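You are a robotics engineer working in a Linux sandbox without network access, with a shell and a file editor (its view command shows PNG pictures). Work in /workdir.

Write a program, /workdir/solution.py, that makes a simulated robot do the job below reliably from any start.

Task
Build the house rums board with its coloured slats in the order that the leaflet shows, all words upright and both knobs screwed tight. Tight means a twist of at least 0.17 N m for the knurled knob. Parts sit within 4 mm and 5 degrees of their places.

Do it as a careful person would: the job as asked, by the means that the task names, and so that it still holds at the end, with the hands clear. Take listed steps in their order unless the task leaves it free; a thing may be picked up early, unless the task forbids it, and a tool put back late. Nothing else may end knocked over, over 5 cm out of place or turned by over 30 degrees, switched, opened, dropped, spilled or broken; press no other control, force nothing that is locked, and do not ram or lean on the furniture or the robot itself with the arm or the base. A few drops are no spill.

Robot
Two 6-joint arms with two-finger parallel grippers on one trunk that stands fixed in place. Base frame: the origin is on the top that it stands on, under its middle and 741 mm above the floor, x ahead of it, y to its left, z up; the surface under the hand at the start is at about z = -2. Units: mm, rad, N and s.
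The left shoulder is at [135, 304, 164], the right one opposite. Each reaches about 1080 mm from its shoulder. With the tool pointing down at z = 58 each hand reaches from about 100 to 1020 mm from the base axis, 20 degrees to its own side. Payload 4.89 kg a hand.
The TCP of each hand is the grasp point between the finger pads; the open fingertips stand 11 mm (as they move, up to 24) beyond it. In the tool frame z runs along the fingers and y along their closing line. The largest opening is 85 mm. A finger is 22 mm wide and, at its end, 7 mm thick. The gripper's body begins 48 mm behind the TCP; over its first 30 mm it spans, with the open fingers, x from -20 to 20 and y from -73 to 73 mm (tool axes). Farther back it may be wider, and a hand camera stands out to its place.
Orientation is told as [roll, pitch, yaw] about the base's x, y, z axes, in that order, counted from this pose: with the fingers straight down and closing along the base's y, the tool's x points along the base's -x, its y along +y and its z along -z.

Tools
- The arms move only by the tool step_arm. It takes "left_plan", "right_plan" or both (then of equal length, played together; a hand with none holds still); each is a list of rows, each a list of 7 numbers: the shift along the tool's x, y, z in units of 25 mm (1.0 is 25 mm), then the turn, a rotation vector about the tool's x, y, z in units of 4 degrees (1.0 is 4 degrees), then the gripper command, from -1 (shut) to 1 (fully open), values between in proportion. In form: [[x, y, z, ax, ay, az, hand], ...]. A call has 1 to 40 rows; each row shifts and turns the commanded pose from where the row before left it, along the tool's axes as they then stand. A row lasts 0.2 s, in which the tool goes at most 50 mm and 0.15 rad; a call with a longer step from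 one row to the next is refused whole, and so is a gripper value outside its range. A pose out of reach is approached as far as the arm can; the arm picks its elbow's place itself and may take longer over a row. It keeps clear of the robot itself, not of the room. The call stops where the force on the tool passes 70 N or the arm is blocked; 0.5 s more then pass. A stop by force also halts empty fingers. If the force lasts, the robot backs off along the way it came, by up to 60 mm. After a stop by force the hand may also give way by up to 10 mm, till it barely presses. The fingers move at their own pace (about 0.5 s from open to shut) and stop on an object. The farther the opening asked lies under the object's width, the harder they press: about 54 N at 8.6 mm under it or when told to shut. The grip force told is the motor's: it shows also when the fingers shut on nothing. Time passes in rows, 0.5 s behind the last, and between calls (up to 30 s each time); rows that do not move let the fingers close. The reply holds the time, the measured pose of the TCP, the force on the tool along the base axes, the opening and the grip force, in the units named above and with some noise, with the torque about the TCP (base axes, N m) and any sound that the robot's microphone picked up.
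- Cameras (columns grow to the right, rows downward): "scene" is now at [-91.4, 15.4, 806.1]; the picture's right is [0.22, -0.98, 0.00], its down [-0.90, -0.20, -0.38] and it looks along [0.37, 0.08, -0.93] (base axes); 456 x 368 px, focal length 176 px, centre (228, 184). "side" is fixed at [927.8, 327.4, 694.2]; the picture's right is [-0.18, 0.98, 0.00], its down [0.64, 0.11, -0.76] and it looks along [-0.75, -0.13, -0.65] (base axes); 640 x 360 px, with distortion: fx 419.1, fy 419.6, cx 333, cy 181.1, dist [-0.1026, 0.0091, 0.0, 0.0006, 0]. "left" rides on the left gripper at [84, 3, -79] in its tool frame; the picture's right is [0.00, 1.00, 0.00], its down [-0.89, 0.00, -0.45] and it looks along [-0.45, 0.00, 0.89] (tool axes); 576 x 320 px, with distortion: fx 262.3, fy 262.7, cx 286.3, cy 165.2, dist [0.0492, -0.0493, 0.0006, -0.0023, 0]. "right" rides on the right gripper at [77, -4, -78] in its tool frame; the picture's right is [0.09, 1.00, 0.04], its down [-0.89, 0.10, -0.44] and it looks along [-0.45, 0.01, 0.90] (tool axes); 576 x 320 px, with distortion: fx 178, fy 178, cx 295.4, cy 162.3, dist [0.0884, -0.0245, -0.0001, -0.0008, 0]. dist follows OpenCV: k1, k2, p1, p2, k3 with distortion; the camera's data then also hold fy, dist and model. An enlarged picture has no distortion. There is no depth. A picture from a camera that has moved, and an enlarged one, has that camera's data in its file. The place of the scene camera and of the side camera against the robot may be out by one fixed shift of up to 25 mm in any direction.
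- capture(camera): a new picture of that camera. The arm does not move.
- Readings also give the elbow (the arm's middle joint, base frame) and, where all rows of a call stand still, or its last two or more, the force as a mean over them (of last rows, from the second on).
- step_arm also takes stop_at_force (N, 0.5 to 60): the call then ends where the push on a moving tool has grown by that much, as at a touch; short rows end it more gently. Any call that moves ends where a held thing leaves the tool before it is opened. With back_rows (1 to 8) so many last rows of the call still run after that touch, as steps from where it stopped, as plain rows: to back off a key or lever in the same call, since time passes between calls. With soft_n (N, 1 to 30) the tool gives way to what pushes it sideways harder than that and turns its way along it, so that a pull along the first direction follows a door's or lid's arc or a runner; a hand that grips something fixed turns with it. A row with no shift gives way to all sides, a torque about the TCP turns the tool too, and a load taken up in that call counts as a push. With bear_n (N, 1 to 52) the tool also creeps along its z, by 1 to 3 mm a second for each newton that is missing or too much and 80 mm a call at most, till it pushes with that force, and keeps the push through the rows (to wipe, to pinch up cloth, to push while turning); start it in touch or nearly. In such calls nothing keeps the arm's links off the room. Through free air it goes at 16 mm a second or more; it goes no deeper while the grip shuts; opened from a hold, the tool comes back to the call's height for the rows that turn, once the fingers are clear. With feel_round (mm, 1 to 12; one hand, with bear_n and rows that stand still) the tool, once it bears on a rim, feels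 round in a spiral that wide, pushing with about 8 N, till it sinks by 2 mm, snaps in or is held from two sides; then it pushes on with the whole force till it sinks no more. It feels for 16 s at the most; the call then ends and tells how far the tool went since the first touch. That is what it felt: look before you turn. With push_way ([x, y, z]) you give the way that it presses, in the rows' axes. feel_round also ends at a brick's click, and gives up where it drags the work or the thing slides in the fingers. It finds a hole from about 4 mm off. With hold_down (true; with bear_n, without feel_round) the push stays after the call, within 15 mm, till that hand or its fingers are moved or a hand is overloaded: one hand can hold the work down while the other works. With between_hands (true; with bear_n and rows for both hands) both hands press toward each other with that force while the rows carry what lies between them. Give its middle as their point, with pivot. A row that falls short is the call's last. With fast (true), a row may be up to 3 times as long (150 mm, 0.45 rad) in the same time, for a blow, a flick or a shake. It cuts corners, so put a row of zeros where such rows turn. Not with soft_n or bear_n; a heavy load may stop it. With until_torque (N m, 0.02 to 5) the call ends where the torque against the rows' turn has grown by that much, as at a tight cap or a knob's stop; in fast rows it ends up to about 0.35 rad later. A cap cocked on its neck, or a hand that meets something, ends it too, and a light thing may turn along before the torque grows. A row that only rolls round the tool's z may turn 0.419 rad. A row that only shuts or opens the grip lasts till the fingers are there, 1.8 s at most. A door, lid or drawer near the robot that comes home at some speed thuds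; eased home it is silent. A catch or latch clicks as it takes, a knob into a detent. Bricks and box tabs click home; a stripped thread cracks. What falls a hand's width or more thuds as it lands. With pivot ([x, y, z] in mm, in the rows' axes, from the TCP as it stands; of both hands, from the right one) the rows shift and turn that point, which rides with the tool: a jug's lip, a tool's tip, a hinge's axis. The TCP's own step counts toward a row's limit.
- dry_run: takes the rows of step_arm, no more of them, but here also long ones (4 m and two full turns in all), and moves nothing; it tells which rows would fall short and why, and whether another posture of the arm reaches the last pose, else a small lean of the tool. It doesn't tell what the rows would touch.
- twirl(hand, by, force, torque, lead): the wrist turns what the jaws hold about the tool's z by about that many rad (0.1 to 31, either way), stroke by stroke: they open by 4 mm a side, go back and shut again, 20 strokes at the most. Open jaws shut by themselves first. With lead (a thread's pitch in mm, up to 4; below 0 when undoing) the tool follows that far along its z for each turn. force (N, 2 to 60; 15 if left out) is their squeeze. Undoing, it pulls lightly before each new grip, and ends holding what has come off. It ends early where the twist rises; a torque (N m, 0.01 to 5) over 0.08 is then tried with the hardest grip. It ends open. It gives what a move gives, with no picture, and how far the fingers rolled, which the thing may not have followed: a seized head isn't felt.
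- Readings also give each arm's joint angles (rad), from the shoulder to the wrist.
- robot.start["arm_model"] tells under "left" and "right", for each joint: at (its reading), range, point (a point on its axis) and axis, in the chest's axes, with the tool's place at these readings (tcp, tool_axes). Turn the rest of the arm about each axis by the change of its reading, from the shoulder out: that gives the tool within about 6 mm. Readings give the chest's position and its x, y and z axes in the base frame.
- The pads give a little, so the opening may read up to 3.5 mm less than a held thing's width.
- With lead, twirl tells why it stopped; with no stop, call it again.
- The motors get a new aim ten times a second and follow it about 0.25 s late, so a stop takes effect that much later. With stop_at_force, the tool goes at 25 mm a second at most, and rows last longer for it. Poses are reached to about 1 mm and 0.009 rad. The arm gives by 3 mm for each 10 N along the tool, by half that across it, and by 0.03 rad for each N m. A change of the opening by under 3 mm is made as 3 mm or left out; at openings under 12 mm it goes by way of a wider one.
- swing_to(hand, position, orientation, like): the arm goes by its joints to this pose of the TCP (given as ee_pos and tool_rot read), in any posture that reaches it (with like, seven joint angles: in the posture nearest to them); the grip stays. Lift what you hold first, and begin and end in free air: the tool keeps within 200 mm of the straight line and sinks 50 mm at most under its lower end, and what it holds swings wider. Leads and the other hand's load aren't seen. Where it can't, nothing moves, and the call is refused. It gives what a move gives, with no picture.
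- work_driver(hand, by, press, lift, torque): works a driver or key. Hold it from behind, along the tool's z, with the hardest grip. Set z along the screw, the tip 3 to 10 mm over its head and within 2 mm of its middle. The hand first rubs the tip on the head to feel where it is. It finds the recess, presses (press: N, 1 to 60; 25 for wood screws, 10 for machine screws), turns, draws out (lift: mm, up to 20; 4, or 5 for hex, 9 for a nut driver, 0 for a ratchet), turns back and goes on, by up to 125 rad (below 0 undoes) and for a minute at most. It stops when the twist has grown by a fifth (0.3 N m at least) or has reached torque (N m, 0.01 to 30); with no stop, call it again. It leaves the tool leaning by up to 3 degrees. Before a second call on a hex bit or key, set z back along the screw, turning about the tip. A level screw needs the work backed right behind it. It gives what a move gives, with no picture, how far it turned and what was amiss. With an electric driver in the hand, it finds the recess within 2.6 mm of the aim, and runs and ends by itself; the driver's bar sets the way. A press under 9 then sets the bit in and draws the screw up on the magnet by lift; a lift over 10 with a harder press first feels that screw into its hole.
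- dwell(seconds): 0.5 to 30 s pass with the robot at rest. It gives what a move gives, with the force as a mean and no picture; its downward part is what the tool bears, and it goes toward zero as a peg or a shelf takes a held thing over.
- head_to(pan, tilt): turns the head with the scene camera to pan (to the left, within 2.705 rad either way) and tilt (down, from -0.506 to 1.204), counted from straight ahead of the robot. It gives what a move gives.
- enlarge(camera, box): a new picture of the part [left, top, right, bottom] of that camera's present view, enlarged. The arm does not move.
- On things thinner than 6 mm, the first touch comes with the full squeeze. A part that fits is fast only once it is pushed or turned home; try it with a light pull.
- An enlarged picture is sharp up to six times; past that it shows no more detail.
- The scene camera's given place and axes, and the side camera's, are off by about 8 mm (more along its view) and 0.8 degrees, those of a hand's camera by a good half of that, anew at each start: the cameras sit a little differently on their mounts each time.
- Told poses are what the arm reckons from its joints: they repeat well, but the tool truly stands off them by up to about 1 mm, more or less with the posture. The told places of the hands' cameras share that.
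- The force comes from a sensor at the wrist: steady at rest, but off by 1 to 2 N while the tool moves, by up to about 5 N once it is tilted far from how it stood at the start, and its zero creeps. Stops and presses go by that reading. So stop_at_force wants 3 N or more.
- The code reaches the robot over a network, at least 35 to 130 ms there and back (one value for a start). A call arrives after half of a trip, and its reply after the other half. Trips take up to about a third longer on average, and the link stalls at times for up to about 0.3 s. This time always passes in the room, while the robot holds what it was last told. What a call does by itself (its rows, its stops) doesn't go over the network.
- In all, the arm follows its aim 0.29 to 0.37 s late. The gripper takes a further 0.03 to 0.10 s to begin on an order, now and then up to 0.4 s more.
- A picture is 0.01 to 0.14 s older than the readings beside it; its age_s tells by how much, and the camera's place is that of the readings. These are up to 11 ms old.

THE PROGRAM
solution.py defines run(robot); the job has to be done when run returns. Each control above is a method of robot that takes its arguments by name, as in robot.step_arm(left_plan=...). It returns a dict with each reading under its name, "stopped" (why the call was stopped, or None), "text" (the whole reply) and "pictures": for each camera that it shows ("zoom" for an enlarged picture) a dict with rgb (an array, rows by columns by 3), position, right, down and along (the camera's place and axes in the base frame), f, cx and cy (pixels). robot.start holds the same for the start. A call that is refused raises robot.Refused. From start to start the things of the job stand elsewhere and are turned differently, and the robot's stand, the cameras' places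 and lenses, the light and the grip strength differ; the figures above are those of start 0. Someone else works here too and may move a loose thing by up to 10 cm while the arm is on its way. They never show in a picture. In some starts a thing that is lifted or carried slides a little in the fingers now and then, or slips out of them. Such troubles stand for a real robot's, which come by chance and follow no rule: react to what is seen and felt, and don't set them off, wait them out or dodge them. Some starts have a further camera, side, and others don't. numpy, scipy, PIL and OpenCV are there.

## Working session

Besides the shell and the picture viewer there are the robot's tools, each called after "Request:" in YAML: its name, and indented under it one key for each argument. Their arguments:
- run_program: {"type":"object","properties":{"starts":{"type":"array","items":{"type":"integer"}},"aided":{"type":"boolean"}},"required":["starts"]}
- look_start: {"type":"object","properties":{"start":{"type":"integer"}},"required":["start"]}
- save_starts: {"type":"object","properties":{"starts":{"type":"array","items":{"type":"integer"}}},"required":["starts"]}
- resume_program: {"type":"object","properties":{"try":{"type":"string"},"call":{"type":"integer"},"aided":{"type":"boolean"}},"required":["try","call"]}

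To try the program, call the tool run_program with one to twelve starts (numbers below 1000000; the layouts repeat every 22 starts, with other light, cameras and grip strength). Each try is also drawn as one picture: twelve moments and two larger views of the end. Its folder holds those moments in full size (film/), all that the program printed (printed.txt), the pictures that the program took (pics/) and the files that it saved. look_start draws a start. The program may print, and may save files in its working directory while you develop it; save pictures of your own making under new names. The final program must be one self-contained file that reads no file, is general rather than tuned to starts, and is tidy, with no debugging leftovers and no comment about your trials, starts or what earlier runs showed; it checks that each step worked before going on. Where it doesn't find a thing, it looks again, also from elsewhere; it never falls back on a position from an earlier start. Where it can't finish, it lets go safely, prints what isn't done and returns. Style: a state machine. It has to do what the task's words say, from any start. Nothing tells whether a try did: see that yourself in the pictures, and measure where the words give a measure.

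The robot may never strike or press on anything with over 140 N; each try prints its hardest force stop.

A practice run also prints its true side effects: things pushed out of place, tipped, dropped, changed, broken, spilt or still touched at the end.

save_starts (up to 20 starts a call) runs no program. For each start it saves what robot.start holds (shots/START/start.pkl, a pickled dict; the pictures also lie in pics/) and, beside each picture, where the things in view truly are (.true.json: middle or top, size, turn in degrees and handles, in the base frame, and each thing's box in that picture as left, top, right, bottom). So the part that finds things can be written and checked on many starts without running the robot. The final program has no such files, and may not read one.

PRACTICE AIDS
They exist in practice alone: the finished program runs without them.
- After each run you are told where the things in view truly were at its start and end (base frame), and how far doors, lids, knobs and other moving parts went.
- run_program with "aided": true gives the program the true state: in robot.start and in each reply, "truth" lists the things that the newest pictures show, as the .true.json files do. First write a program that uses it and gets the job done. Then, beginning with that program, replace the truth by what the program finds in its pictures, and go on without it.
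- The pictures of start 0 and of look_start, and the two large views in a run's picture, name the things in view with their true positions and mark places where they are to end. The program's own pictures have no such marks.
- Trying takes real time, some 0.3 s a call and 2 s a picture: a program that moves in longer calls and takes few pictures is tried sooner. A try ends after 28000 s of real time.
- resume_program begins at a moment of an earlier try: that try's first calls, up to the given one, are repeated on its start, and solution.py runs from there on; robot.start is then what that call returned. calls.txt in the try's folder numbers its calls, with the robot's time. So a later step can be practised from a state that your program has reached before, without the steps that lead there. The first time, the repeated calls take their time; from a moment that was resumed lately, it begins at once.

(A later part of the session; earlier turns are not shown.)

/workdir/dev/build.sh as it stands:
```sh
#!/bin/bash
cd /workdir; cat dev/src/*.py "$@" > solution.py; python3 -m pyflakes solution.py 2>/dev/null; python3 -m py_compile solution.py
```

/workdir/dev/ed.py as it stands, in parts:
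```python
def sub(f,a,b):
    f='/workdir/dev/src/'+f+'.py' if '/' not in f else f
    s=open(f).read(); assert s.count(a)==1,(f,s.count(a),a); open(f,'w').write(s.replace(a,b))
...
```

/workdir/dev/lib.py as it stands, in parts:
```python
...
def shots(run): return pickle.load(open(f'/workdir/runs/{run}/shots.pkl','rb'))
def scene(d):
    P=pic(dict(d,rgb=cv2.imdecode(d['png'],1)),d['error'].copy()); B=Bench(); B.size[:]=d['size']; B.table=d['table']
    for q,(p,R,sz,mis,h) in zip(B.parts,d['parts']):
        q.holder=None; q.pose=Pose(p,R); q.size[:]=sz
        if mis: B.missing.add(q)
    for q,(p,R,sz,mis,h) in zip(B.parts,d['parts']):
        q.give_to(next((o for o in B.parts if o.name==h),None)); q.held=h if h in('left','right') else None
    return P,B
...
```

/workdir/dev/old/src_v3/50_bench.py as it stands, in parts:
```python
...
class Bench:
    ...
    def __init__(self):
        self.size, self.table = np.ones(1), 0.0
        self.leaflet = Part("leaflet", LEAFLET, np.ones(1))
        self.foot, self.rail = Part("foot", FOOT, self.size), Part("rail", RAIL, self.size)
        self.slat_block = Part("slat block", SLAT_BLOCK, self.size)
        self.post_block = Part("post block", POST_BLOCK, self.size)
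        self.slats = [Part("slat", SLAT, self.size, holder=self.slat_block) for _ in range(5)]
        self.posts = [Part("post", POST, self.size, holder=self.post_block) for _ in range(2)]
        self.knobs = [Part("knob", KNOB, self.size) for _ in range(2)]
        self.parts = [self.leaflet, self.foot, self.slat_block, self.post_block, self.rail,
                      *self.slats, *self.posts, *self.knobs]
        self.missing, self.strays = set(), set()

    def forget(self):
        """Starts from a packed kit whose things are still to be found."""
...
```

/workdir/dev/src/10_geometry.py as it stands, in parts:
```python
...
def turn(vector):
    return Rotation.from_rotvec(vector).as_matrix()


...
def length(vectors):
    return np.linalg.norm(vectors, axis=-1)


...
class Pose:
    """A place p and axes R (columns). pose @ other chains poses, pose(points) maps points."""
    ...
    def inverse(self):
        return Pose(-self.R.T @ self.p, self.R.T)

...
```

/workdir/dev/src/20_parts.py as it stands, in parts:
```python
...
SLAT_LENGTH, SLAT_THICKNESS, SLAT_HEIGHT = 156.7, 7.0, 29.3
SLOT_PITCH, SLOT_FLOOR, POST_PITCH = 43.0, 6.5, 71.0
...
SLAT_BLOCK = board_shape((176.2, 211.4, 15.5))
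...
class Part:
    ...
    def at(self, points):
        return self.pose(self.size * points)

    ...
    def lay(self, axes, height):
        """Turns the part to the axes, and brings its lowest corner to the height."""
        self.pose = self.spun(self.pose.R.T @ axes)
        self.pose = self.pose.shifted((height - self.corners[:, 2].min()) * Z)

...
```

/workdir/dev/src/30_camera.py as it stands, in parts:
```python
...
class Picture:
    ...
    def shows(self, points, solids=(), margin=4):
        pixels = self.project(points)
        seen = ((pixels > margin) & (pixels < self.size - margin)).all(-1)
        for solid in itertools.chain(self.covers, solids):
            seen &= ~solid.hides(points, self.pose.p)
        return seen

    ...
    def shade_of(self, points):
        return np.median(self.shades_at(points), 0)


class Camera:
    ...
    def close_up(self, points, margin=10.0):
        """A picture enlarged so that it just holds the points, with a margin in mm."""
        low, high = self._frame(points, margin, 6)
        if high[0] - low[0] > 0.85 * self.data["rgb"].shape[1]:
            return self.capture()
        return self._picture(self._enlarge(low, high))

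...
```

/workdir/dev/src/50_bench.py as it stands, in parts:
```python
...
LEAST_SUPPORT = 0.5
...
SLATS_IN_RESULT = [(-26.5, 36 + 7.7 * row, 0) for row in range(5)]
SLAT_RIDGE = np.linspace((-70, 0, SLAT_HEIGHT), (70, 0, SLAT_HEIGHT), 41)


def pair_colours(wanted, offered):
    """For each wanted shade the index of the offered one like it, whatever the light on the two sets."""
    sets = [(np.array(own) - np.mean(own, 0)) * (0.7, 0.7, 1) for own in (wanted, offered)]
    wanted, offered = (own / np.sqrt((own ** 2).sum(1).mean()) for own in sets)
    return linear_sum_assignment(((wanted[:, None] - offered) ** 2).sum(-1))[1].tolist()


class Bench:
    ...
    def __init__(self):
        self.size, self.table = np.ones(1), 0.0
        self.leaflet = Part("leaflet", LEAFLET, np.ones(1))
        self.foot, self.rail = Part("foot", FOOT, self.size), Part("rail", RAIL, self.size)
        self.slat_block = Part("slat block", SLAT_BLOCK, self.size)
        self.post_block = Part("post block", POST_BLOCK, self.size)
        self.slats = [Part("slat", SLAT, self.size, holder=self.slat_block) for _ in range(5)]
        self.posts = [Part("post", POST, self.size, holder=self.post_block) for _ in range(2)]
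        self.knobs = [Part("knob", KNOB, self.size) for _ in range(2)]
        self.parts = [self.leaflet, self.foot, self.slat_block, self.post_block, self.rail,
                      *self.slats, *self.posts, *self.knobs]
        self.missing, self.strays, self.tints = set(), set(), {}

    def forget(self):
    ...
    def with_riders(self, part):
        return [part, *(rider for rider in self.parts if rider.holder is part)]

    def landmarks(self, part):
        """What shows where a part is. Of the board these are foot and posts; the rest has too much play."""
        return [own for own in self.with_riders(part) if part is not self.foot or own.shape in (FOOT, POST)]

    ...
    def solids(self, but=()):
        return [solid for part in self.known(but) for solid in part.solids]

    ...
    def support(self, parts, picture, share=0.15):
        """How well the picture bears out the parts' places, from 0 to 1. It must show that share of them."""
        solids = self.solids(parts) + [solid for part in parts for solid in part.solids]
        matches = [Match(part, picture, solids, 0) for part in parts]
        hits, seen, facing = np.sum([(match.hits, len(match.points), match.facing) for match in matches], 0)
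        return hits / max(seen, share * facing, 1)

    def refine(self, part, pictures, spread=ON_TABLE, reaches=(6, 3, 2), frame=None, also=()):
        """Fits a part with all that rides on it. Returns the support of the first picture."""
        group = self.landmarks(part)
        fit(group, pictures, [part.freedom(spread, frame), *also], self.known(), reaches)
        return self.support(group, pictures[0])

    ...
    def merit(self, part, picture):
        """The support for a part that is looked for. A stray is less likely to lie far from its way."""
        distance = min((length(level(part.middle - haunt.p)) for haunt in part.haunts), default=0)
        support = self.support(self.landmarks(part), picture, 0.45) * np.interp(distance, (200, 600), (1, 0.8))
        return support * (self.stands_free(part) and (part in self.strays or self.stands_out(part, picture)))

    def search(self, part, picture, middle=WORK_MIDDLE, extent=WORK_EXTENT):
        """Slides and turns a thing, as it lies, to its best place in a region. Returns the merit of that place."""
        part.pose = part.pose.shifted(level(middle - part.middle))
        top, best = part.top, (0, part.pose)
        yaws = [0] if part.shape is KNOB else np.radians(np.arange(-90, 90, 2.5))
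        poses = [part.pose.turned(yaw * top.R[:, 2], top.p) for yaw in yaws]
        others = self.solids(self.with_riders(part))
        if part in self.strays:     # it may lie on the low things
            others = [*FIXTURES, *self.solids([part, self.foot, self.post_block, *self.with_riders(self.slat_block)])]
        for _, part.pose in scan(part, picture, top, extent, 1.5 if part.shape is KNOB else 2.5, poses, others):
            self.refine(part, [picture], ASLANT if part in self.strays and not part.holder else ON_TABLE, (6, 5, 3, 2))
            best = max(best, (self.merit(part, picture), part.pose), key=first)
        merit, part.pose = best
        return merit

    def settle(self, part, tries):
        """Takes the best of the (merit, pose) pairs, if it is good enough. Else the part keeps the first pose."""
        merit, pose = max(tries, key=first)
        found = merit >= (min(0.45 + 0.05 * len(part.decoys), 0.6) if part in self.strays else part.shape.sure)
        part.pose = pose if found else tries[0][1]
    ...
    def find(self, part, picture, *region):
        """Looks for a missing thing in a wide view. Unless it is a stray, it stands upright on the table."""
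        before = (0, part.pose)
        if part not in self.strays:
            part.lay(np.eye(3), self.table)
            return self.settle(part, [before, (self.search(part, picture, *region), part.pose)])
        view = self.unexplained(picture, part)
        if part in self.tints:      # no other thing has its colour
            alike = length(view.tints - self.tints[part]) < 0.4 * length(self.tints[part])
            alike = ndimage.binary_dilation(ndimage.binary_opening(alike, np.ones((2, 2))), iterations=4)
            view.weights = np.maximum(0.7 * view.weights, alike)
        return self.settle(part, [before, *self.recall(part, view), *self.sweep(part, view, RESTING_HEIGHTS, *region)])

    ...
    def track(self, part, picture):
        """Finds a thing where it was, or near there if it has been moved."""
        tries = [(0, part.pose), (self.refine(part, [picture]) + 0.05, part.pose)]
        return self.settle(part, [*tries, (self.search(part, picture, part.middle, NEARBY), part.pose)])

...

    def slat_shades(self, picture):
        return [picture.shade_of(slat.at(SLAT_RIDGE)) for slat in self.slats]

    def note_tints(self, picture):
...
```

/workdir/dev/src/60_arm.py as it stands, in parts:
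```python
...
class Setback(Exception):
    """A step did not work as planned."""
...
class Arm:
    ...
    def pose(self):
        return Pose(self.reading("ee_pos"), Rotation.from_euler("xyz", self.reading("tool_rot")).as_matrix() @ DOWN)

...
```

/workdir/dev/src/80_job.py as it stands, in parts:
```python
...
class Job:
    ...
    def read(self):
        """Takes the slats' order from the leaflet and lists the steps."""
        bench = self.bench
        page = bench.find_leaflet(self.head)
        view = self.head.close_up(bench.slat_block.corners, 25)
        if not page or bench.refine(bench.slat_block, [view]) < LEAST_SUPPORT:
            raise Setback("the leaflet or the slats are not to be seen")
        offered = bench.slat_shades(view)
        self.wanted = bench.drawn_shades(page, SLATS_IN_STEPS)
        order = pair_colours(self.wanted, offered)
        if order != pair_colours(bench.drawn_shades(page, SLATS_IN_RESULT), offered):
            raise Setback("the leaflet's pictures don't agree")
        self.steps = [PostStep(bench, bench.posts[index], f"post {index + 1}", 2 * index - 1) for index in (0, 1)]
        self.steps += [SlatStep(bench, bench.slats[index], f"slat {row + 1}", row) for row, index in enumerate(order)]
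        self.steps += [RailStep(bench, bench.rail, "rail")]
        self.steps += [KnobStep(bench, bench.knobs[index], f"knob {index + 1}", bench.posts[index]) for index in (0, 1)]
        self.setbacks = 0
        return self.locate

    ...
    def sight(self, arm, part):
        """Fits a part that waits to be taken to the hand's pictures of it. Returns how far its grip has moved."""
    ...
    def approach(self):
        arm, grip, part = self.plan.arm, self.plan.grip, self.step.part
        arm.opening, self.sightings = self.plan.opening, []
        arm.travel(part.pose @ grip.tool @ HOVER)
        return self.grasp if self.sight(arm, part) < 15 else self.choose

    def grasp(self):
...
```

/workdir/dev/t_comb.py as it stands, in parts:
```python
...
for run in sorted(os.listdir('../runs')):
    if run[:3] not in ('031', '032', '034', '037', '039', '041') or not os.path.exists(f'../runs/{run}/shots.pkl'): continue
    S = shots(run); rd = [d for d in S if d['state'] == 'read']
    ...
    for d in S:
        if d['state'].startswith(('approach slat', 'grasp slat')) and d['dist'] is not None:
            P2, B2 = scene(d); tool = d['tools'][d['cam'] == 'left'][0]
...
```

```bash
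cd /workdir/dev && cat ed.py && python3 - <<'E'
from ed import *
sub('50_bench', '''SLAT_RIDGE = np.linspace((-70, 0, SLAT_HEIGHT), (70, 0, SLAT_HEIGHT), 41)
''', '''SLAT_RIDGE = np.linspace((-70, 0, SLAT_HEIGHT), (70, 0, SLAT_HEIGHT), 41)
BLOCK_TOP = np.array(list(itertools.product(range(-80, 81, 16), range(-100, 101, 8), SLAT_BLOCK.high[2:])))
SHADE_WEIGHTS = (0.7, 0.7, 1)
''')
sub('50_bench', "* (0.7, 0.7, 1) for own", "* SHADE_WEIGHTS for own")
sub('50_bench', '''        self.missing, self.strays, self.tints = set(), set(), {}
''', '''        self.missing, self.strays = set(), set()
        self.tints, self.hues = {}, {}      # the slats' shades against the table, and against their block
''')
sub('50_bench', '''            best = max(best, (self.merit(part, picture), part.pose), key=first)
        merit, part.pose = best
''', '''            best = max(best, (self.merit(part, picture), part.pose), key=first)
        if part is self.slat_block:     # its edges repeat, so a fit may have caught on the wrong ones
            for period in SLAT_THICKNESS, SLOT_PITCH, SLAT_THICKNESS:
                for part.pose in [best[1] @ Pose(side * period * self.size * Y) for side in (-1, 1)]:
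                    self.refine(part, [picture], reaches=(3, 2))
                    best = max(best, (self.merit(part, picture), part.pose), key=first)
        merit, part.pose = best
''')
sub('50_bench', "            part.lay(np.eye(3), self.table)\n", "            part.lay(turn(part.pose.yaw * Z), self.table)\n")
sub('50_bench', '''    def slat_shades(self, picture):
        return [picture.shade_of(slat.at(SLAT_RIDGE)) for slat in self.slats]
''', '''    def hue(self, slat, picture):
        """The shade of a slat's ridge against that of its block, which is much the same in all cameras."""
        ridge, top = slat.at(SLAT_RIDGE), self.slat_block.at(BLOCK_TOP)
        ridge, top = ridge[picture.shows(ridge)], top[picture.shows(top, self.solids([self.slat_block]))]
        return picture.shade_of(ridge) - picture.shade_of(top) if len(ridge) and len(top) else self.hues[slat]

    def recognise(self, slat, picture):
        """That one of the slats in the block whose colour is seen in this one's place. In doubt, this one."""
        hue = self.hue(slat, picture)
        return min(self.with_riders(self.slat_block)[1:],
                   key=lambda other: length((hue - self.hues[other]) * SHADE_WEIGHTS) * (1 if other is slat else 2))
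''')
sub('80_job', '''        view = self.head.close_up(bench.slat_block.corners, 25)
        if not page or bench.refine(bench.slat_block, [view]) < LEAST_SUPPORT:
            raise Setback("the leaflet or the slats are not to be seen")
        offered = bench.slat_shades(view)
        self.wanted''', '''        view = self.head.close_up(bench.slat_block.corners, 35)
        if not page or not bench.track(bench.slat_block, view):
            raise Setback("the leaflet or the slat block is not to be seen")
        if min(bench.support([slat], view) for slat in bench.slats) < 0.3:
            raise Setback("not all five slats are to be seen")
        offered = [bench.hue(slat, view) for slat in bench.slats]
        bench.hues = dict(zip(bench.slats, offered))
        self.wanted''')
sub('80_job', '''        return self.grasp if self.sight(arm, part) < 15 else self.choose
''', '''        if self.sight(arm, part) > 15:
            return self.choose
        seen = self.bench.recognise(part, self.sightings[0]) if part.holder is self.bench.slat_block else part
        if seen is not part:
            part.pose, seen.pose = seen.pose, part.pose
            raise Setback("this is not the slat that comes next")
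        return self.grasp
''')
E
grep -n "def yaw" -A4 src/10_geometry.py
cat > t_comb2.py <<'E'
from lib import *
import os
R=[]
for run in sorted(os.listdir('../runs'))[int(sys.argv[1])::2]:
    if run[:3] not in ('031', '032', '034', '037', '039', '041') or not os.path.exists(f'../runs/{run}/shots.pkl'): continue
    S = shots(run); rd = [d for d in S if d['state'] == 'read']
    if not rd: continue
    P, B = scene(rd[-1]); blk = B.slat_block; base = blk.pose
    ok = B.track(blk, P); d0 = length(blk.pose.p - base.p); good = blk.pose; res = []
    for dy in (-43, 36):
        blk.pose = good @ Pose(dy * Y); B.track(blk, P); res.append(length(blk.pose.p - good.p))
    blk.pose = good
    hues = np.array([B.hue(s, P) for s in B.slats]); rat = []; trk = []
    for a, d in zip(S, S[1:]):
        if d['state'].startswith('approach slat') and a['state'] == d['state'] and a['n'] == d['n'] - 1:
            P2, B2 = scene(d); p, Rm, _ = d['tools'][d['cam'] == 'left']
            cand = [s for s in B2.slats if s.holder is B2.slat_block]
            if not cand: continue
            tip = p + Rm[:, 2] * (p[2] - 25) / -Rm[2, 2]
            s = min(cand, key=lambda s: abs(s.pose.inverse()(tip)[1]))
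            if abs(s.pose.inverse()(tip)[1]) > 10 or abs(s.pose.inverse()(tip)[0]) > 100: continue
            B2.hues = dict(zip(B2.slats, hues)); B2.refine(s, [P2], (2, 2, 0, 0, 0, .02), (3, 2, 1))
            dd = length((hues - B2.hue(s, P2)) * SHADE_WEIGHTS); i = B2.slats.index(s); rat.append(dd[i] / np.delete(dd, i).min())
            P1, B1 = scene(a); B1.track(B1.slat_block, P1); trk.append(length(B1.slat_block.pose.p - B2.slat_block.pose.p))
    print(run, ok, 'moved %.1f' % d0, np.array(res), 'sup %.2f min %.2f' % (B.support(B.landmarks(blk), P), min(B.support([s], P) for s in B.slats)), 'ratio', np.array(rat), 'trk', np.array(trk).round(), flush=True)
E
(python3 t_comb2.py 0 > c0.out 2>&1 & python3 t_comb2.py 1 > c1.out 2>&1; wait); sort c0.out c1.out | cut -c1-190
```

```text
def sub(f,a,b):
    f='/workdir/dev/src/'+f+'.py' if '/' not in f else f
    s=open(f).read(); assert s.count(a)==1,(f,s.count(a),a); open(f,'w').write(s.replace(a,b))
def between(f,a,b,new):
    f='/workdir/dev/src/'+f+'.py' if '/' not in f else f
    s=open(f).read(); i=s.index(a); j=s.index(b,i) if b else len(s); open(f,'w').write(s[:i]+new+s[j:])
92:    def yaw(self):
93-        return bearing(self.R[:, 0])
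94-
95-
96-def upright(place, yaw=0.0):
031_start44 True moved 0.6 [0. 0.] sup 0.84 min 0.79 ratio [0.04 0.04 0.07 0.21 0.16] trk [0. 0. 0. 0. 0.]
031_start45 True moved 0.3 [0. 0.] sup 0.78 min 0.72 ratio [0.06 0.04 0.17 0.28 0.1 ] trk [0. 0. 0. 0. 0.]
031_start47 True moved 0.2 [0. 0.] sup 0.79 min 0.69 ratio [0.12 0.03 0.03 0.03 0.27] trk [0. 0. 0. 0. 0.]
031_start49 True moved 0.6 [0. 0.] sup 0.82 min 0.80 ratio [0.03 0.16 0.19 0.14 0.21] trk [0. 0. 0. 0. 0.]
031_start53 True moved 0.2 [0. 0.] sup 0.78 min 0.73 ratio [0.16 0.07 0.09 0.19 0.18] trk [0. 0. 0. 0. 0.]
031_start56 True moved 0.6 [0.   0.01] sup 0.75 min 0.74 ratio [0.06 0.02 0.09 0.17 0.17] trk [0. 0. 0. 0. 0.]
031_start57 True moved 0.2 [0. 0.] sup 0.79 min 0.77 ratio [0.06 0.3  0.26 0.13 0.08] trk [0. 0. 0. 0. 0.]
031_start58 True moved 0.4 [0. 0.] sup 0.80 min 0.68 ratio [0.17 0.07 0.12 0.13 0.25] trk [0. 0. 0. 0. 0.]
031_start61 True moved 0.2 [0. 0.] sup 0.79 min 0.71 ratio [0.04 0.04 0.04 0.18 0.19] trk [0. 0. 0. 0. 0.]
031_start63 True moved 0.4 [0.05 0.05] sup 0.69 min 0.57 ratio [0.06 0.09 0.26 0.18 0.22] trk [0. 0. 0. 0. 0.]
031_start64 True moved 0.2 [0. 0.] sup 0.86 min 0.84 ratio [0.12 0.24 0.35 0.27 0.18] trk [0. 0. 0. 0. 0.]
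032_start46 True moved 0.5 [0. 0.] sup 0.76 min 0.65 ratio [0.03 0.07 0.17 0.21 0.23] trk [0. 0. 0. 0. 0.]
032_start48 True moved 0.6 [0. 0.] sup 0.82 min 0.78 ratio [0.07 0.07 0.08 0.13 0.17] trk [0. 0. 0. 0. 0.]
032_start49 True moved 0.6 [0. 0.] sup 0.82 min 0.80 ratio [0.03 0.14 0.17 0.15 0.21] trk [0. 0. 0. 0. 0.]
032_start50 True moved 0.3 [0. 0.] sup 0.80 min 0.77 ratio [0.1  0.08 0.21 0.06 0.15] trk [0. 0. 0. 0. 0.]
032_start51 True moved 0.2 [0. 0.] sup 0.79 min 0.68 ratio [0.11 0.03 0.04 0.12 0.23] trk [0. 0. 0. 0. 0.]
032_start52 True moved 0.3 [0. 0.] sup 0.77 min 0.65 ratio [0.12 0.19 0.11 0.12 0.34] trk [0. 0. 0. 0. 0.]
032_start54 True moved 0.9 [0. 0.] sup 0.82 min 0.73 ratio [0.03 0.1  0.12 0.11 0.26] trk [0. 0. 0. 0. 0.]
032_start55 True moved 0.2 [0. 0.] sup 0.80 min 0.73 ratio [0.03 0.03 0.13 0.16 0.18] trk [0. 0. 0. 0. 0.]
032_start59 True moved 0.4 [0. 0.] sup 0.84 min 0.81 ratio [0.1  0.18 0.2  0.37 0.19] trk [0. 0. 0. 0. 0.]
032_start60 True moved 0.3 [0. 0.] sup 0.77 min 0.75 ratio [0.29 0.11 0.1  0.16 0.22] trk [0. 0. 0. 0. 0.]
032_start62 True moved 0.3 [0.   0.01] sup 0.81 min 0.81 ratio [0.05 0.05 0.18 0.54 0.13] trk [0. 0. 0. 0. 0.]
032_start65 True moved 0.9 [0.01 0.01] sup 0.75 min 0.71 ratio [0.08 0.06 0.22 0.23 0.14] trk [0. 0. 0. 0. 0.]
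034_start1 True moved 0.3 [0. 0.] sup 0.75 min 0.72 ratio [0.04 0.05 0.15 0.16 0.1 ] trk [0. 0. 0. 0. 0.]
034_start10 True moved 0.7 [0. 0.] sup 0.80 min 0.75 ratio [0.03 0.06 0.17 0.44 0.19] trk [0. 0. 0. 0. 0.]
034_start15 True moved 0.4 [0. 0.] sup 0.84 min 0.82 ratio [0.1  0.18 0.18 0.22 0.24] trk [0. 0. 0. 0. 0.]
034_start17 True moved 0.2 [0. 0.] sup 0.82 min 0.74 ratio [0.06 0.05 0.04 0.3  0.12] trk [0. 0. 0. 0. 0.]
034_start18 True moved 0.4 [0. 0.] sup 0.82 min 0.79 ratio [0.05 0.03 0.13 0.19 0.2 ] trk [0. 0. 0. 0. 0.]
034_start19 True moved 0.3 [0. 0.] sup 0.75 min 0.65 ratio [0.08 0.05 0.3  0.19 0.23] trk [0. 0. 0. 0. 0.]
034_start2 True moved 0.4 [0. 0.] sup 0.76 min 0.64 ratio [0.05 0.05 0.21 0.26 0.2 ] trk [0. 0. 0. 0. 0.]
034_start20 True moved 7.5 [0. 0.] sup 0.84 min 0.79 ratio [0.12 0.18 0.35 0.46 0.17] trk [0. 0. 0. 0. 0.]
034_start7 True moved 0.3 [0. 0.] sup 0.78 min 0.71 ratio [0.16 0.06 0.18 0.11 0.22] trk [0. 0. 0. 0. 0.]
034_start8 True moved 0.3 [0. 0.] sup 0.80 min 0.71 ratio [0.1  0.06 0.1  0.14 0.13] trk [0. 0. 0. 0. 0.]
037_start18 True moved 0.4 [0. 0.] sup 0.82 min 0.80 ratio [0.07 0.02 0.13 0.19 0.2 ] trk [0. 0. 0. 0. 0.]
037_start46 True moved 0.5 [0. 0.] sup 0.76 min 0.64 ratio [0.03 0.07 0.17 0.21 0.24] trk [0. 0. 0. 0. 0.]
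037_start56 True moved 0.5 [0. 0.] sup 0.76 min 0.75 ratio [0.05 0.02 0.08 0.18 0.18] trk [0. 0. 0. 0. 0.]
037_start66 True moved 0.5 [0. 0.] sup 0.81 min 0.79 ratio [0.14 0.04 0.07 0.15 0.15] trk [0. 0. 0. 0. 0.]
037_start67 True moved 0.2 [0. 0.] sup 0.76 min 0.75 ratio [0.05 0.02 0.14 0.22 0.07] trk [0. 0. 0. 0. 0.]
037_start68 True moved 0.6 [0. 0.] sup 0.81 min 0.73 ratio [0.06 0.07 0.19 0.21 0.24] trk [0. 0. 0. 0. 0.]
037_start69 True moved 0.5 [0. 0.] sup 0.78 min 0.71 ratio [0.1  0.03 0.11 0.25 0.31] trk [0. 0. 0. 0. 0.]
037_start70 True moved 0.6 [0. 0.] sup 0.78 min 0.66 ratio [0.07 0.01 0.2  0.4  0.23] trk [0. 0. 0. 0. 0.]
037_start71 True moved 0.7 [0. 0.] sup 0.79 min 0.73 ratio [0.32 0.14 0.21 0.14 0.22] trk [0. 0. 0. 0. 0.]
037_start72 True moved 0.3 [0. 0.] sup 0.81 min 0.73 ratio [0.28 0.11 0.21 0.09 0.26] trk [0. 0. 0. 0. 0.]
037_start73 True moved 0.2 [0. 0.] sup 0.81 min 0.68 ratio [0.12 0.02 0.03 0.09 0.17] trk [0. 0. 0. 0. 0.]
037_start8 True moved 0.3 [0. 0.] sup 0.80 min 0.71 ratio [0.1  0.06 0.1  0.13 0.15] trk [0. 0. 0. 0. 0.]
039_start75 True moved 0.2 [0. 0.] sup 0.80 min 0.76 ratio [0.23 0.07 0.19 0.25 0.19] trk [0. 0. 0. 0. 0.]
039_start76 True moved 0.9 [0. 0.] sup 0.82 min 0.71 ratio [0.06 0.04 0.11 0.17 0.23] trk [0. 0. 0. 0. 0.]
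039_start77 True moved 0.3 [0. 0.] sup 0.77 min 0.71 ratio [0.05 0.01 0.15 0.14 0.25] trk [0. 0. 0. 0. 0.]
039_start79 True moved 0.3 [0. 0.] sup 0.77 min 0.70 ratio [0.09 0.33 0.35 0.19 0.07] trk [0. 0. 0. 0. 0.]
039_start80 True moved 0.4 [0. 0.] sup 0.74 min 0.60 ratio [0.11 0.08 0.1  0.06 0.26] trk [0. 0. 0. 0. 0.]
039_start81 True moved 0.1 [0. 0.] sup 0.83 min 0.78 ratio [0.06 0.13 0.12 0.15 0.18] trk [0. 0. 0. 0. 0.]
039_start82 True moved 0.1 [0. 0.] sup 0.87 min 0.85 ratio [0.23 0.08 0.14 0.19 0.27] trk [0. 0. 0. 0. 0.]
039_start83 True moved 0.2 [0. 0.] sup 0.80 min 0.73 ratio [0.09 0.03 0.03 0.34 0.11] trk [0. 0. 0. 0. 0.]
039_start85 True moved 0.3 [0. 0.] sup 0.75 min 0.66 ratio [0.09 0.06 0.15 0.2  0.25] trk [0. 0. 0. 0. 0.]
039_start86 True moved 6.7 [0. 0.] sup 0.78 min 0.57 ratio [0.12 0.17 0.33 0.21 0.15] trk [0. 0. 0. 0. 0.]
039_start87 True moved 0.6 [0. 0.] sup 0.78 min 0.71 ratio [0.12 0.09 0.1  0.28 0.19] trk [0. 0. 0. 0. 0.]
039_start96 True moved 0.2 [0. 0.] sup 0.81 min 0.71 ratio [0.11 0.07 0.07 0.13 0.16] trk [0. 0. 0. 0. 0.]
041_start108 True moved 7.5 [0. 0.] sup 0.84 min 0.79 ratio [] trk []
041_start200 True moved 0.8 [0. 0.] sup 0.78 min 0.66 ratio [] trk []
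041_start201 True moved 0.2 [0. 0.] sup 0.80 min 0.72 ratio [] trk []
041_start202 True moved 0.6 [0. 0.] sup 0.76 min 0.74 ratio [] trk []
041_start203 True moved 0.8 [0. 0.] sup 0.80 min 0.75 ratio [] trk []
041_start204 True moved 0.4 [0.01 0.  ] sup 0.71 min 0.49 ratio [] trk []
041_start205 True moved 0.2 [0. 0.] sup 0.78 min 0.72 ratio [] trk []
041_start206 True moved 0.3 [0. 0.] sup 0.80 min 0.68 ratio [] trk []
041_start207 True moved 0.2 [0. 0.] sup 0.80 min 0.78 ratio [] trk []
041_start208 True moved 0.6 [0. 0.] sup 0.79 min 0.71 ratio [] trk []
041_start209 True moved 0.1 [0.01 0.04] sup 0.73 min 0.66 ratio [] trk []
041_start210 True moved 0.4 [0. 0.] sup 0.82 min 0.77 ratio [] trk []
```

```bash
cd /workdir && bash dev/build.sh && awk 'length>120' solution.py | wc -l && md5sum solution.py && tail -5 solution.py && cp -r dev/src dev/old/src_v8
```

```text
0
f83bb30f8c109da1467f035bc4f9a562  solution.py
        print(f"Not done: {', '.join(undone)}." if undone else "The board is built.")


def run(robot):
    Job(robot).run()
```

Request:
run_program:
  starts: [112,113,114,115,116,117,118,119,120,121,130,152]

```text
start 112: the program ran to its end; ended at 1015 s after 463 calls; force stops 0; side effects: none; picture: runs/042_start112/film.png
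truly, at the start (base frame, mm): board foot middle [364.0, 14.0, 13.0], turned -79.0 degrees; grooved post middle [399.0, -293.0, 111.0], turned 104.0 degrees; grooved post middle [468.0, -276.0, 111.0], turned 102.0 degrees; mint slat middle [374.0, 248.0, 14.0], turned 84.0 degrees; hibiscus slat middle [246.0, 261.0, 14.0], turned 84.0 degrees; coconut slat middle [289.0, 257.0, 14.0], turned 84.0 degrees; banana slat middle [332.0, 253.0, 14.0], turned -96.0 degrees; coffee slat middle [203.0, 265.0, 14.0], turned -96.0 degrees; title rail middle [170.0, -246.0, 7.0], turned -89.0 degrees; knurled knob middle [529.0, 48.0, 2.0], turned -67.0 degrees; knurled knob middle [539.0, -55.0, 2.0], turned 23.0 degrees; post block middle [433.0, -285.0, 10.0], turned -76.0 degrees; leaflet middle [704.0, 57.0, 115.0], turned -91.0 degrees
truly, at the end (base frame, mm): board foot middle [364.0, 13.0, 13.0], turned -80.0 degrees; grooved post middle [349.0, 95.0, 111.0], turned -81.0 degrees; grooved post middle [379.0, -70.0, 111.0], turned 99.0 degrees; mint slat middle [364.0, 13.0, 48.0], turned 100.0 degrees; hibiscus slat middle [364.0, 14.0, 77.0], turned 100.0 degrees; coconut slat middle [364.0, 12.0, 107.0], turned 100.0 degrees; banana slat middle [364.0, 13.0, 136.0], turned -80.0 degrees; coffee slat middle [364.0, 13.0, 165.0], turned -80.0 degrees; title rail middle [364.0, 13.0, 197.0], turned -80.0 degrees; knurled knob middle [349.0, 99.0, 220.0], turned -3.0 degrees; knurled knob middle [380.0, -73.0, 220.0], turned 150.0 degrees
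Setback: the right arm: stopped in row 6 (right hand): the held thing left the tool; the commanded pose is now the measured one
Setback: the right arm: stopped in row 6 (right hand): the held thing left the tool; the commanded pose is now the measured one
The board is built.

start 113: the program ran to its end; ended at 856 s after 407 calls; force stops 0; side effects: none; picture: runs/042_start113/film.png
truly, at the start (base frame, mm): board foot middle [396.0, 71.0, 17.0], turned 41.0 degrees; grooved post middle [309.0, -211.0, 112.0], turned 116.0 degrees; grooved post middle [371.0, -180.0, 112.0], turned -64.0 degrees; mint slat middle [382.0, 378.0, 18.0], turned 78.0 degrees; hibiscus slat middle [341.0, 386.0, 18.0], turned 78.0 degrees; coconut slat middle [464.0, 360.0, 18.0], turned 78.0 degrees; banana slat middle [423.0, 369.0, 18.0], turned -102.0 degrees; coffee slat middle [300.0, 395.0, 18.0], turned -102.0 degrees; title rail middle [123.0, 186.0, 11.0], turned 93.0 degrees; knurled knob middle [215.0, -58.0, 6.0], turned -175.0 degrees; knurled knob middle [287.0, -61.0, 6.0], turned -150.0 degrees; leaflet middle [659.0, 167.0, 121.0], turned -87.0 degrees; post block middle [340.0, -195.0, 14.0], turned -64.0 degrees; slat block middle [382.0, 378.0, 4.0], turned -102.0 degrees
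truly, at the end (base frame, mm): board foot middle [396.0, 71.0, 17.0], turned 41.0 degrees; grooved post middle [334.0, 18.0, 112.0], turned 41.0 degrees; grooved post middle [457.0, 125.0, 112.0], turned -139.0 degrees; mint slat middle [395.0, 71.0, 51.0], turned 41.0 degrees; hibiscus slat middle [395.0, 71.0, 80.0], turned 41.0 degrees; coconut slat middle [396.0, 72.0, 108.0], turned 41.0 degrees; banana slat middle [396.0, 72.0, 136.0], turned -139.0 degrees; coffee slat middle [396.0, 71.0, 165.0], turned -139.0 degrees; title rail middle [395.0, 72.0, 195.0], turned 41.0 degrees; knurled knob middle [331.0, 15.0, 219.0], turned 61.0 degrees; knurled knob middle [460.0, 128.0, 219.0], turned 1.0 degrees
The board is built.

start 114: the program ran to its end; ended at 1020 s after 453 calls; force stops 0; side effects: none; picture: runs/042_start114/film.png
truly, at the start (base frame, mm): board foot middle [330.0, 96.0, 18.0], turned -68.0 degrees; grooved post middle [351.0, -161.0, 117.0], turned 98.0 degrees; grooved post middle [422.0, -151.0, 117.0], turned -82.0 degrees; mint slat middle [422.0, 422.0, 19.0], turned -80.0 degrees; coffee slat middle [465.0, 429.0, 19.0], turned -80.0 degrees; coconut slat middle [378.0, 414.0, 19.0], turned 100.0 degrees; banana slat middle [335.0, 407.0, 19.0], turned -80.0 degrees; hibiscus slat middle [292.0, 399.0, 19.0], turned -80.0 degrees; title rail middle [127.0, 82.0, 12.0], turned 62.0 degrees; knurled knob middle [184.0, -153.0, 7.0], turned -152.0 degrees; knurled knob middle [507.0, 129.0, 7.0], turned -177.0 degrees; post block middle [386.0, -156.0, 15.0], turned -82.0 degrees; leaflet middle [662.0, 66.0, 124.0], turned -89.0 degrees
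truly, at the end (base frame, mm): board foot middle [331.0, 96.0, 18.0], turned -69.0 degrees; grooved post middle [300.0, 176.0, 117.0], turned -69.0 degrees; grooved post middle [362.0, 17.0, 117.0], turned 111.0 degrees; mint slat middle [331.0, 96.0, 54.0], turned 111.0 degrees; coffee slat middle [331.0, 95.0, 84.0], turned 111.0 degrees; coconut slat middle [331.0, 97.0, 113.0], turned -69.0 degrees; banana slat middle [332.0, 96.0, 143.0], turned 111.0 degrees; hibiscus slat middle [331.0, 96.0, 173.0], turned -69.0 degrees; title rail middle [331.0, 96.0, 205.0], turned -69.0 degrees; knurled knob middle [298.0, 180.0, 229.0], turned 175.0 degrees; knurled knob middle [363.0, 13.0, 229.0], turned 59.0 degrees
Setback: the left arm: stopped in row 4 (left hand): the held thing left the tool; the commanded pose is now the measured one
The board is built.

start 115: the program ran to its end; ended at 957 s after 430 calls; force stops 0; side effects: none; picture: runs/042_start115/film.png
truly, at the start (base frame, mm): board foot middle [170.0, 25.0, 17.0], turned -93.0 degrees; grooved post middle [346.0, -120.0, 118.0], turned 49.0 degrees; grooved post middle [401.0, -167.0, 118.0], turned -131.0 degrees; banana slat middle [289.0, 303.0, 18.0], turned 97.0 degrees; coffee slat middle [333.0, 308.0, 18.0], turned 97.0 degrees; coconut slat middle [201.0, 293.0, 18.0], turned 97.0 degrees; hibiscus slat middle [245.0, 298.0, 18.0], turned 97.0 degrees; mint slat middle [377.0, 313.0, 18.0], turned 97.0 degrees; title rail middle [402.0, 44.0, 11.0], turned -101.0 degrees; knurled knob middle [213.0, -367.0, 5.0], turned 69.0 degrees; knurled knob middle [347.0, -299.0, 5.0], turned 84.0 degrees; leaflet middle [632.0, -58.0, 123.0], turned -92.0 degrees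; post block middle [373.0, -143.0, 14.0], turned -131.0 degrees
truly, at the end (base frame, mm): board foot middle [170.0, 25.0, 17.0], turned -93.0 degrees; grooved post middle [166.0, -61.0, 118.0], turned 86.0 degrees; grooved post middle [175.0, 111.0, 118.0], turned -94.0 degrees; banana slat middle [171.0, 23.0, 53.0], turned 87.0 degrees; coffee slat middle [170.0, 24.0, 83.0], turned 87.0 degrees; coconut slat middle [171.0, 23.0, 113.0], turned 87.0 degrees; hibiscus slat middle [171.0, 25.0, 144.0], turned 87.0 degrees; mint slat middle [171.0, 26.0, 174.0], turned 87.0 degrees; title rail middle [171.0, 25.0, 206.0], turned -93.0 degrees; knurled knob middle [176.0, 115.0, 231.0], turned 168.0 degrees; knurled knob middle [166.0, -65.0, 231.0], turned 177.0 degrees
The board is built.

start 116: the program ran to its end; ended at 961 s after 411 calls; force stops 0; side effects: none; picture: runs/042_start116/film.png
truly, at the start (base frame, mm): board foot middle [358.0, 99.0, 19.0], turned -87.0 degrees; grooved post middle [125.0, -171.0, 116.0], turned 74.0 degrees; grooved post middle [193.0, -191.0, 116.0], turned -106.0 degrees; banana slat middle [393.0, 386.0, 20.0], turned 95.0 degrees; coffee slat middle [307.0, 379.0, 20.0], turned 95.0 degrees; coconut slat middle [221.0, 371.0, 20.0], turned -85.0 degrees; hibiscus slat middle [264.0, 375.0, 20.0], turned 95.0 degrees; mint slat middle [350.0, 382.0, 20.0], turned -85.0 degrees; title rail middle [83.0, 138.0, 13.0], turned 146.0 degrees; knurled knob middle [353.0, -183.0, 7.0], turned -82.0 degrees; knurled knob middle [416.0, -56.0, 7.0], turned -71.0 degrees; leaflet middle [589.0, 113.0, 133.0], turned -93.0 degrees; slat block middle [307.0, 379.0, 6.0], turned -85.0 degrees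; post block middle [159.0, -181.0, 16.0], turned -106.0 degrees
truly, at the end (base frame, mm): board foot middle [358.0, 99.0, 19.0], turned -88.0 degrees; grooved post middle [362.0, 15.0, 116.0], turned 92.0 degrees; grooved post middle [355.0, 183.0, 116.0], turned -87.0 degrees; banana slat middle [358.0, 99.0, 54.0], turned -88.0 degrees; coffee slat middle [358.0, 100.0, 83.0], turned -88.0 degrees; coconut slat middle [358.0, 100.0, 112.0], turned 92.0 degrees; hibiscus slat middle [358.0, 99.0, 142.0], turned -88.0 degrees; mint slat middle [358.0, 99.0, 171.0], turned 92.0 degrees; title rail middle [357.0, 99.0, 202.0], turned 93.0 degrees; knurled knob middle [354.0, 186.0, 226.0], turned 75.0 degrees; knurled knob middle [362.0, 11.0, 226.0], turned -39.0 degrees
The board is built.

start 117: the program ran to its end; ended at 908 s after 404 calls; force stops 0; side effects: none; picture: runs/042_start117/film.png
truly, at the start (base frame, mm): board foot middle [380.0, -54.0, 18.0], turned -117.0 degrees; grooved post middle [199.0, -316.0, 115.0], turned 83.0 degrees; grooved post middle [269.0, -325.0, 115.0], turned -97.0 degrees; coffee slat middle [411.0, 175.0, 19.0], turned -126.0 degrees; mint slat middle [307.0, 251.0, 19.0], turned -126.0 degrees; hibiscus slat middle [272.0, 276.0, 19.0], turned -126.0 degrees; coconut slat middle [342.0, 225.0, 19.0], turned 54.0 degrees; banana slat middle [376.0, 200.0, 19.0], turned -126.0 degrees; title rail middle [211.0, -87.0, 12.0], turned -87.0 degrees; knurled knob middle [341.0, -294.0, 7.0], turned 48.0 degrees; knurled knob middle [145.0, -124.0, 7.0], turned -99.0 degrees; leaflet middle [660.0, -19.0, 121.0], turned -96.0 degrees; slat block middle [342.0, 225.0, 5.0], turned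 -126.0 degrees; post block middle [234.0, -321.0, 15.0], turned -97.0 degrees
truly, at the end (base frame, mm): board foot middle [381.0, -53.0, 18.0], turned -118.0 degrees; grooved post middle [420.0, 21.0, 115.0], turned -119.0 degrees; grooved post middle [342.0, -126.0, 115.0], turned 62.0 degrees; coffee slat middle [382.0, -52.0, 53.0], turned 62.0 degrees; mint slat middle [381.0, -53.0, 82.0], turned 62.0 degrees; hibiscus slat middle [381.0, -53.0, 111.0], turned -118.0 degrees; coconut slat middle [381.0, -53.0, 141.0], turned -117.0 degrees; banana slat middle [381.0, -53.0, 170.0], turned 63.0 degrees; title rail middle [381.0, -53.0, 201.0], turned -118.0 degrees; knurled knob middle [422.0, 25.0, 225.0], turned -129.0 degrees; knurled knob middle [340.0, -130.0, 225.0], turned 89.0 degrees
The board is built.

start 118: the program ran to its end; ended at 1062 s after 472 calls; force stops 0; side effects: none; picture: runs/042_start118/film.png
truly, at the start (base frame, mm): board foot middle [421.0, 142.0, 19.0], turned -120.0 degrees; grooved post middle [213.0, -94.0, 116.0], turned 75.0 degrees; grooved post middle [281.0, -112.0, 116.0], turned -105.0 degrees; coffee slat middle [386.0, 393.0, 20.0], turned 62.0 degrees; coconut slat middle [424.0, 373.0, 20.0], turned -118.0 degrees; mint slat middle [272.0, 454.0, 20.0], turned 62.0 degrees; hibiscus slat middle [310.0, 434.0, 20.0], turned 62.0 degrees; banana slat middle [348.0, 413.0, 20.0], turned -118.0 degrees; title rail middle [200.0, 134.0, 13.0], turned -77.0 degrees; knurled knob middle [369.0, -37.0, 8.0], turned 1.0 degrees; knurled knob middle [382.0, -215.0, 8.0], turned 58.0 degrees; slat block middle [348.0, 413.0, 6.0], turned -118.0 degrees; leaflet middle [673.0,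 148.0, 133.0], turned -98.0 degrees; post block middle [247.0, -103.0, 16.0], turned -105.0 degrees
truly, at the end (base frame, mm): board foot middle [421.0, 142.0, 19.0], turned -120.0 degrees; grooved post middle [463.0, 215.0, 116.0], turned -120.0 degrees; grooved post middle [380.0, 70.0, 116.0], turned 60.0 degrees; coffee slat middle [421.0, 142.0, 54.0], turned 60.0 degrees; coconut slat middle [421.0, 142.0, 83.0], turned -120.0 degrees; mint slat middle [422.0, 143.0, 112.0], turned -120.0 degrees; hibiscus slat middle [421.0, 141.0, 142.0], turned 60.0 degrees; banana slat middle [421.0, 142.0, 171.0], turned -120.0 degrees; title rail middle [421.0, 142.0, 202.0], turned -120.0 degrees; knurled knob middle [378.0, 66.0, 226.0], turned 18.0 degrees; knurled knob middle [465.0, 218.0, 226.0], turned -135.0 degrees
Setback: the left arm: stopped in row 6 (left hand): the held thing left the tool; the commanded pose is now the measured one
Setback: the left arm: out of reach
The board is built.

start 119: the program ran to its end; ended at 977 s after 441 calls; force stops 0; side effects: none; picture: runs/042_start119/film.png
truly, at the start (base frame, mm): board foot middle [358.0, 0.0, 13.0], turned 77.0 degrees; grooved post middle [339.0, -280.0, 107.0], turned 132.0 degrees; grooved post middle [389.0, -235.0, 107.0], turned -48.0 degrees; banana slat middle [217.0, 220.0, 14.0], turned 81.0 degrees; coffee slat middle [135.0, 233.0, 14.0], turned -99.0 degrees; coconut slat middle [94.0, 239.0, 14.0], turned -99.0 degrees; mint slat middle [53.0, 246.0, 14.0], turned 81.0 degrees; hibiscus slat middle [176.0, 226.0, 14.0], turned -99.0 degrees; title rail middle [167.0, 7.0, 7.0], turned -46.0 degrees; knurled knob middle [121.0, -243.0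, 2.0], turned -10.0 degrees; knurled knob middle [356.0, -160.0, 2.0], turned -149.0 degrees; leaflet middle [621.0, 0.0, 118.0], turned -84.0 degrees; post block middle [364.0, -258.0, 10.0], turned -48.0 degrees
truly, at the end (base frame, mm): board foot middle [357.0, 0.0, 13.0], turned 75.0 degrees; grooved post middle [337.0, -78.0, 107.0], turned 75.0 degrees; grooved post middle [378.0, 79.0, 107.0], turned -105.0 degrees; banana slat middle [357.0, 0.0, 47.0], turned 75.0 degrees; coffee slat middle [357.0, 0.0, 75.0], turned -105.0 degrees; coconut slat middle [358.0, 2.0, 103.0], turned -105.0 degrees; mint slat middle [358.0, 1.0, 131.0], turned 75.0 degrees; hibiscus slat middle [358.0, 0.0, 159.0], turned -105.0 degrees; title rail middle [358.0, 0.0, 190.0], turned -105.0 degrees; knurled knob middle [336.0, -81.0, 213.0], turned 38.0 degrees; knurled knob middle [380.0, 83.0, 213.0], turned 180.0 degrees
The board is built.

start 120: the program ran to its end; ended at 972 s after 402 calls; force stops 0; side effects: none; picture: runs/042_start120/film.png
truly, at the start (base frame, mm): board foot middle [387.0, -94.0, 13.0], turned -137.0 degrees; grooved post middle [414.0, -416.0, 114.0], turned -58.0 degrees; grooved post middle [477.0, -380.0, 114.0], turned -60.0 degrees; mint slat middle [386.0, 185.0, 14.0], turned -97.0 degrees; hibiscus slat middle [211.0, 207.0, 14.0], turned -97.0 degrees; coconut slat middle [343.0, 190.0, 14.0], turned -97.0 degrees; banana slat middle [299.0, 196.0, 14.0], turned -97.0 degrees; coffee slat middle [255.0, 201.0, 14.0], turned 83.0 degrees; title rail middle [92.0, -159.0, 7.0], turned -124.0 degrees; knurled knob middle [234.0, -94.0, 2.0], turned 168.0 degrees; knurled knob middle [341.0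, -255.0, 2.0], turned 13.0 degrees; leaflet middle [665.0, -65.0, 129.0], turned -89.0 degrees; post block middle [445.0, -398.0, 10.0], turned -60.0 degrees; slat block middle [299.0, 196.0, 0.0], turned -97.0 degrees
truly, at the end (base frame, mm): board foot middle [387.0, -94.0, 13.0], turned -137.0 degrees; grooved post middle [324.0, -152.0, 114.0], turned 43.0 degrees; grooved post middle [450.0, -35.0, 114.0], turned -138.0 degrees; mint slat middle [386.0, -95.0, 50.0], turned 43.0 degrees; hibiscus slat middle [387.0, -94.0, 80.0], turned -137.0 degrees; coconut slat middle [386.0, -94.0, 110.0], turned 43.0 degrees; banana slat middle [387.0, -94.0, 140.0], turned -137.0 degrees; coffee slat middle [386.0, -95.0, 170.0], turned 43.0 degrees; title rail middle [387.0, -93.0, 202.0], turned -137.0 degrees; knurled knob middle [321.0, -155.0, 227.0], turned -36.0 degrees; knurled knob middle [453.0, -33.0, 227.0], turned 169.0 degrees
The board is built.

start 121: the program ran to its end; ended at 1007 s after 434 calls; force stops 0; side effects: none; picture: runs/042_start121/film.png
truly, at the start (base frame, mm): board foot middle [286.0, 76.0, 14.0], turned -177.0 degrees; grooved post middle [223.0, -247.0, 113.0], turned 90.0 degrees; grooved post middle [295.0, -247.0, 113.0], turned -90.0 degrees; coffee slat middle [122.0, 250.0, 15.0], turned -74.0 degrees; hibiscus slat middle [164.0, 262.0, 15.0], turned 106.0 degrees; coconut slat middle [249.0, 286.0, 15.0], turned 106.0 degrees; mint slat middle [80.0, 238.0, 15.0], turned 106.0 degrees; banana slat middle [206.0, 274.0, 15.0], turned -74.0 degrees; title rail middle [159.0, -83.0, 8.0], turned 161.0 degrees; knurled knob middle [231.0, -152.0, 2.0], turned -103.0 degrees; knurled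 knob middle [106.0, -206.0, 2.0], turned 148.0 degrees; leaflet middle [551.0, -3.0, 130.0], turned -84.0 degrees
truly, at the end (base frame, mm): board foot middle [286.0, 77.0, 14.0], turned -178.0 degrees; grooved post middle [201.0, 74.0, 113.0], turned 2.0 degrees; grooved post middle [371.0, 81.0, 113.0], turned -178.0 degrees; coffee slat middle [285.0, 77.0, 49.0], turned -178.0 degrees; hibiscus slat middle [286.0, 77.0, 79.0], turned 2.0 degrees; coconut slat middle [286.0, 77.0, 109.0], turned 2.0 degrees; mint slat middle [286.0, 77.0, 139.0], turned -178.0 degrees; banana slat middle [286.0, 77.0, 169.0], turned -178.0 degrees; title rail middle [286.0, 78.0, 201.0], turned -178.0 degrees; knurled knob middle [375.0, 81.0, 225.0], turned -176.0 degrees; knurled knob middle [198.0, 73.0, 225.0], turned 42.0 degrees
The board is built.

start 130: the program ran to its end; ended at 915 s after 425 calls; force stops 0; side effects: none; picture: runs/042_start130/film.png
truly, at the start (base frame, mm): board foot middle [212.0, -18.0, 15.0], turned -90.0 degrees; grooved post middle [185.0, -223.0, 111.0], turned 97.0 degrees; grooved post middle [254.0, -215.0, 111.0], turned -83.0 degrees; mint slat middle [312.0, 314.0, 16.0], turned -48.0 degrees; coffee slat middle [281.0, 286.0, 16.0], turned -48.0 degrees; coconut slat middle [375.0, 372.0, 16.0], turned 132.0 degrees; banana slat middle [343.0, 343.0, 16.0], turned -48.0 degrees; hibiscus slat middle [250.0, 257.0, 16.0], turned -48.0 degrees; title rail middle [4.0, 173.0, 9.0], turned 71.0 degrees; knurled knob middle [367.0, -242.0, 4.0], turned -124.0 degrees; knurled knob middle [91.0, 9.0, 4.0], turned 127.0 degrees; leaflet middle [551.0, 26.0, 129.0], turned -100.0 degrees
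truly, at the end (base frame, mm): board foot middle [212.0, -18.0, 15.0], turned -90.0 degrees; grooved post middle [212.0, 64.0, 111.0], turned -90.0 degrees; grooved post middle [212.0, -101.0, 111.0], turned 89.0 degrees; mint slat middle [212.0, -19.0, 50.0], turned -90.0 degrees; coffee slat middle [212.0, -20.0, 78.0], turned -89.0 degrees; coconut slat middle [212.0, -18.0, 107.0], turned 90.0 degrees; banana slat middle [212.0, -18.0, 136.0], turned -90.0 degrees; hibiscus slat middle [212.0, -18.0, 165.0], turned -90.0 degrees; title rail middle [213.0, -19.0, 196.0], turned -90.0 degrees; knurled knob middle [212.0, 68.0, 219.0], turned -69.0 degrees; knurled knob middle [212.0, -105.0, 219.0], turned 65.0 degrees
Setback: the knob has moved
The board is built.

start 152: the program ran to its end; ended at 1123 s after 583 calls; force stops 0; side effects: none; picture: runs/042_start152/film.png
truly, at the start (base frame, mm): board foot middle [212.0, -18.0, 15.0], turned -90.0 degrees; grooved post middle [185.0, -223.0, 111.0], turned 97.0 degrees; grooved post middle [254.0, -215.0, 111.0], turned -83.0 degrees; mint slat middle [312.0, 314.0, 16.0], turned -48.0 degrees; coffee slat middle [281.0, 286.0, 16.0], turned -48.0 degrees; coconut slat middle [375.0, 372.0, 16.0], turned 132.0 degrees; banana slat middle [343.0, 343.0, 16.0], turned -48.0 degrees; hibiscus slat middle [250.0, 257.0, 16.0], turned -48.0 degrees; title rail middle [4.0, 173.0, 9.0], turned 71.0 degrees; knurled knob middle [367.0, -242.0, 4.0], turned -124.0 degrees; knurled knob middle [91.0, 9.0, 4.0], turned 127.0 degrees; leaflet middle [551.0, 26.0, 129.0], turned -100.0 degrees; slat block middle [312.0, 314.0, 3.0], turned -48.0 degrees
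truly, at the end (base frame, mm): board foot middle [212.0, -19.0, 15.0], turned -90.0 degrees; grooved post middle [212.0, 64.0, 111.0], turned -90.0 degrees; grooved post middle [213.0, -101.0, 111.0], turned 90.0 degrees; mint slat middle [212.0, -18.0, 50.0], turned -90.0 degrees; coffee slat middle [212.0, -19.0, 78.0], turned -90.0 degrees; coconut slat middle [212.0, -19.0, 107.0], turned 90.0 degrees; banana slat middle [212.0, -18.0, 136.0], turned -90.0 degrees; hibiscus slat middle [212.0, -20.0, 165.0], turned -90.0 degrees; title rail middle [212.0, -18.0, 196.0], turned -89.0 degrees; knurled knob middle [213.0, -105.0, 219.0], turned -171.0 degrees; knurled knob middle [212.0, 68.0, 219.0], turned -80.0 degrees
Setback: the right arm: stopped in row 13 (right hand): the held thing left the tool; the commanded pose is now the measured one
Setback: the knob does not go in
The board is built.
```

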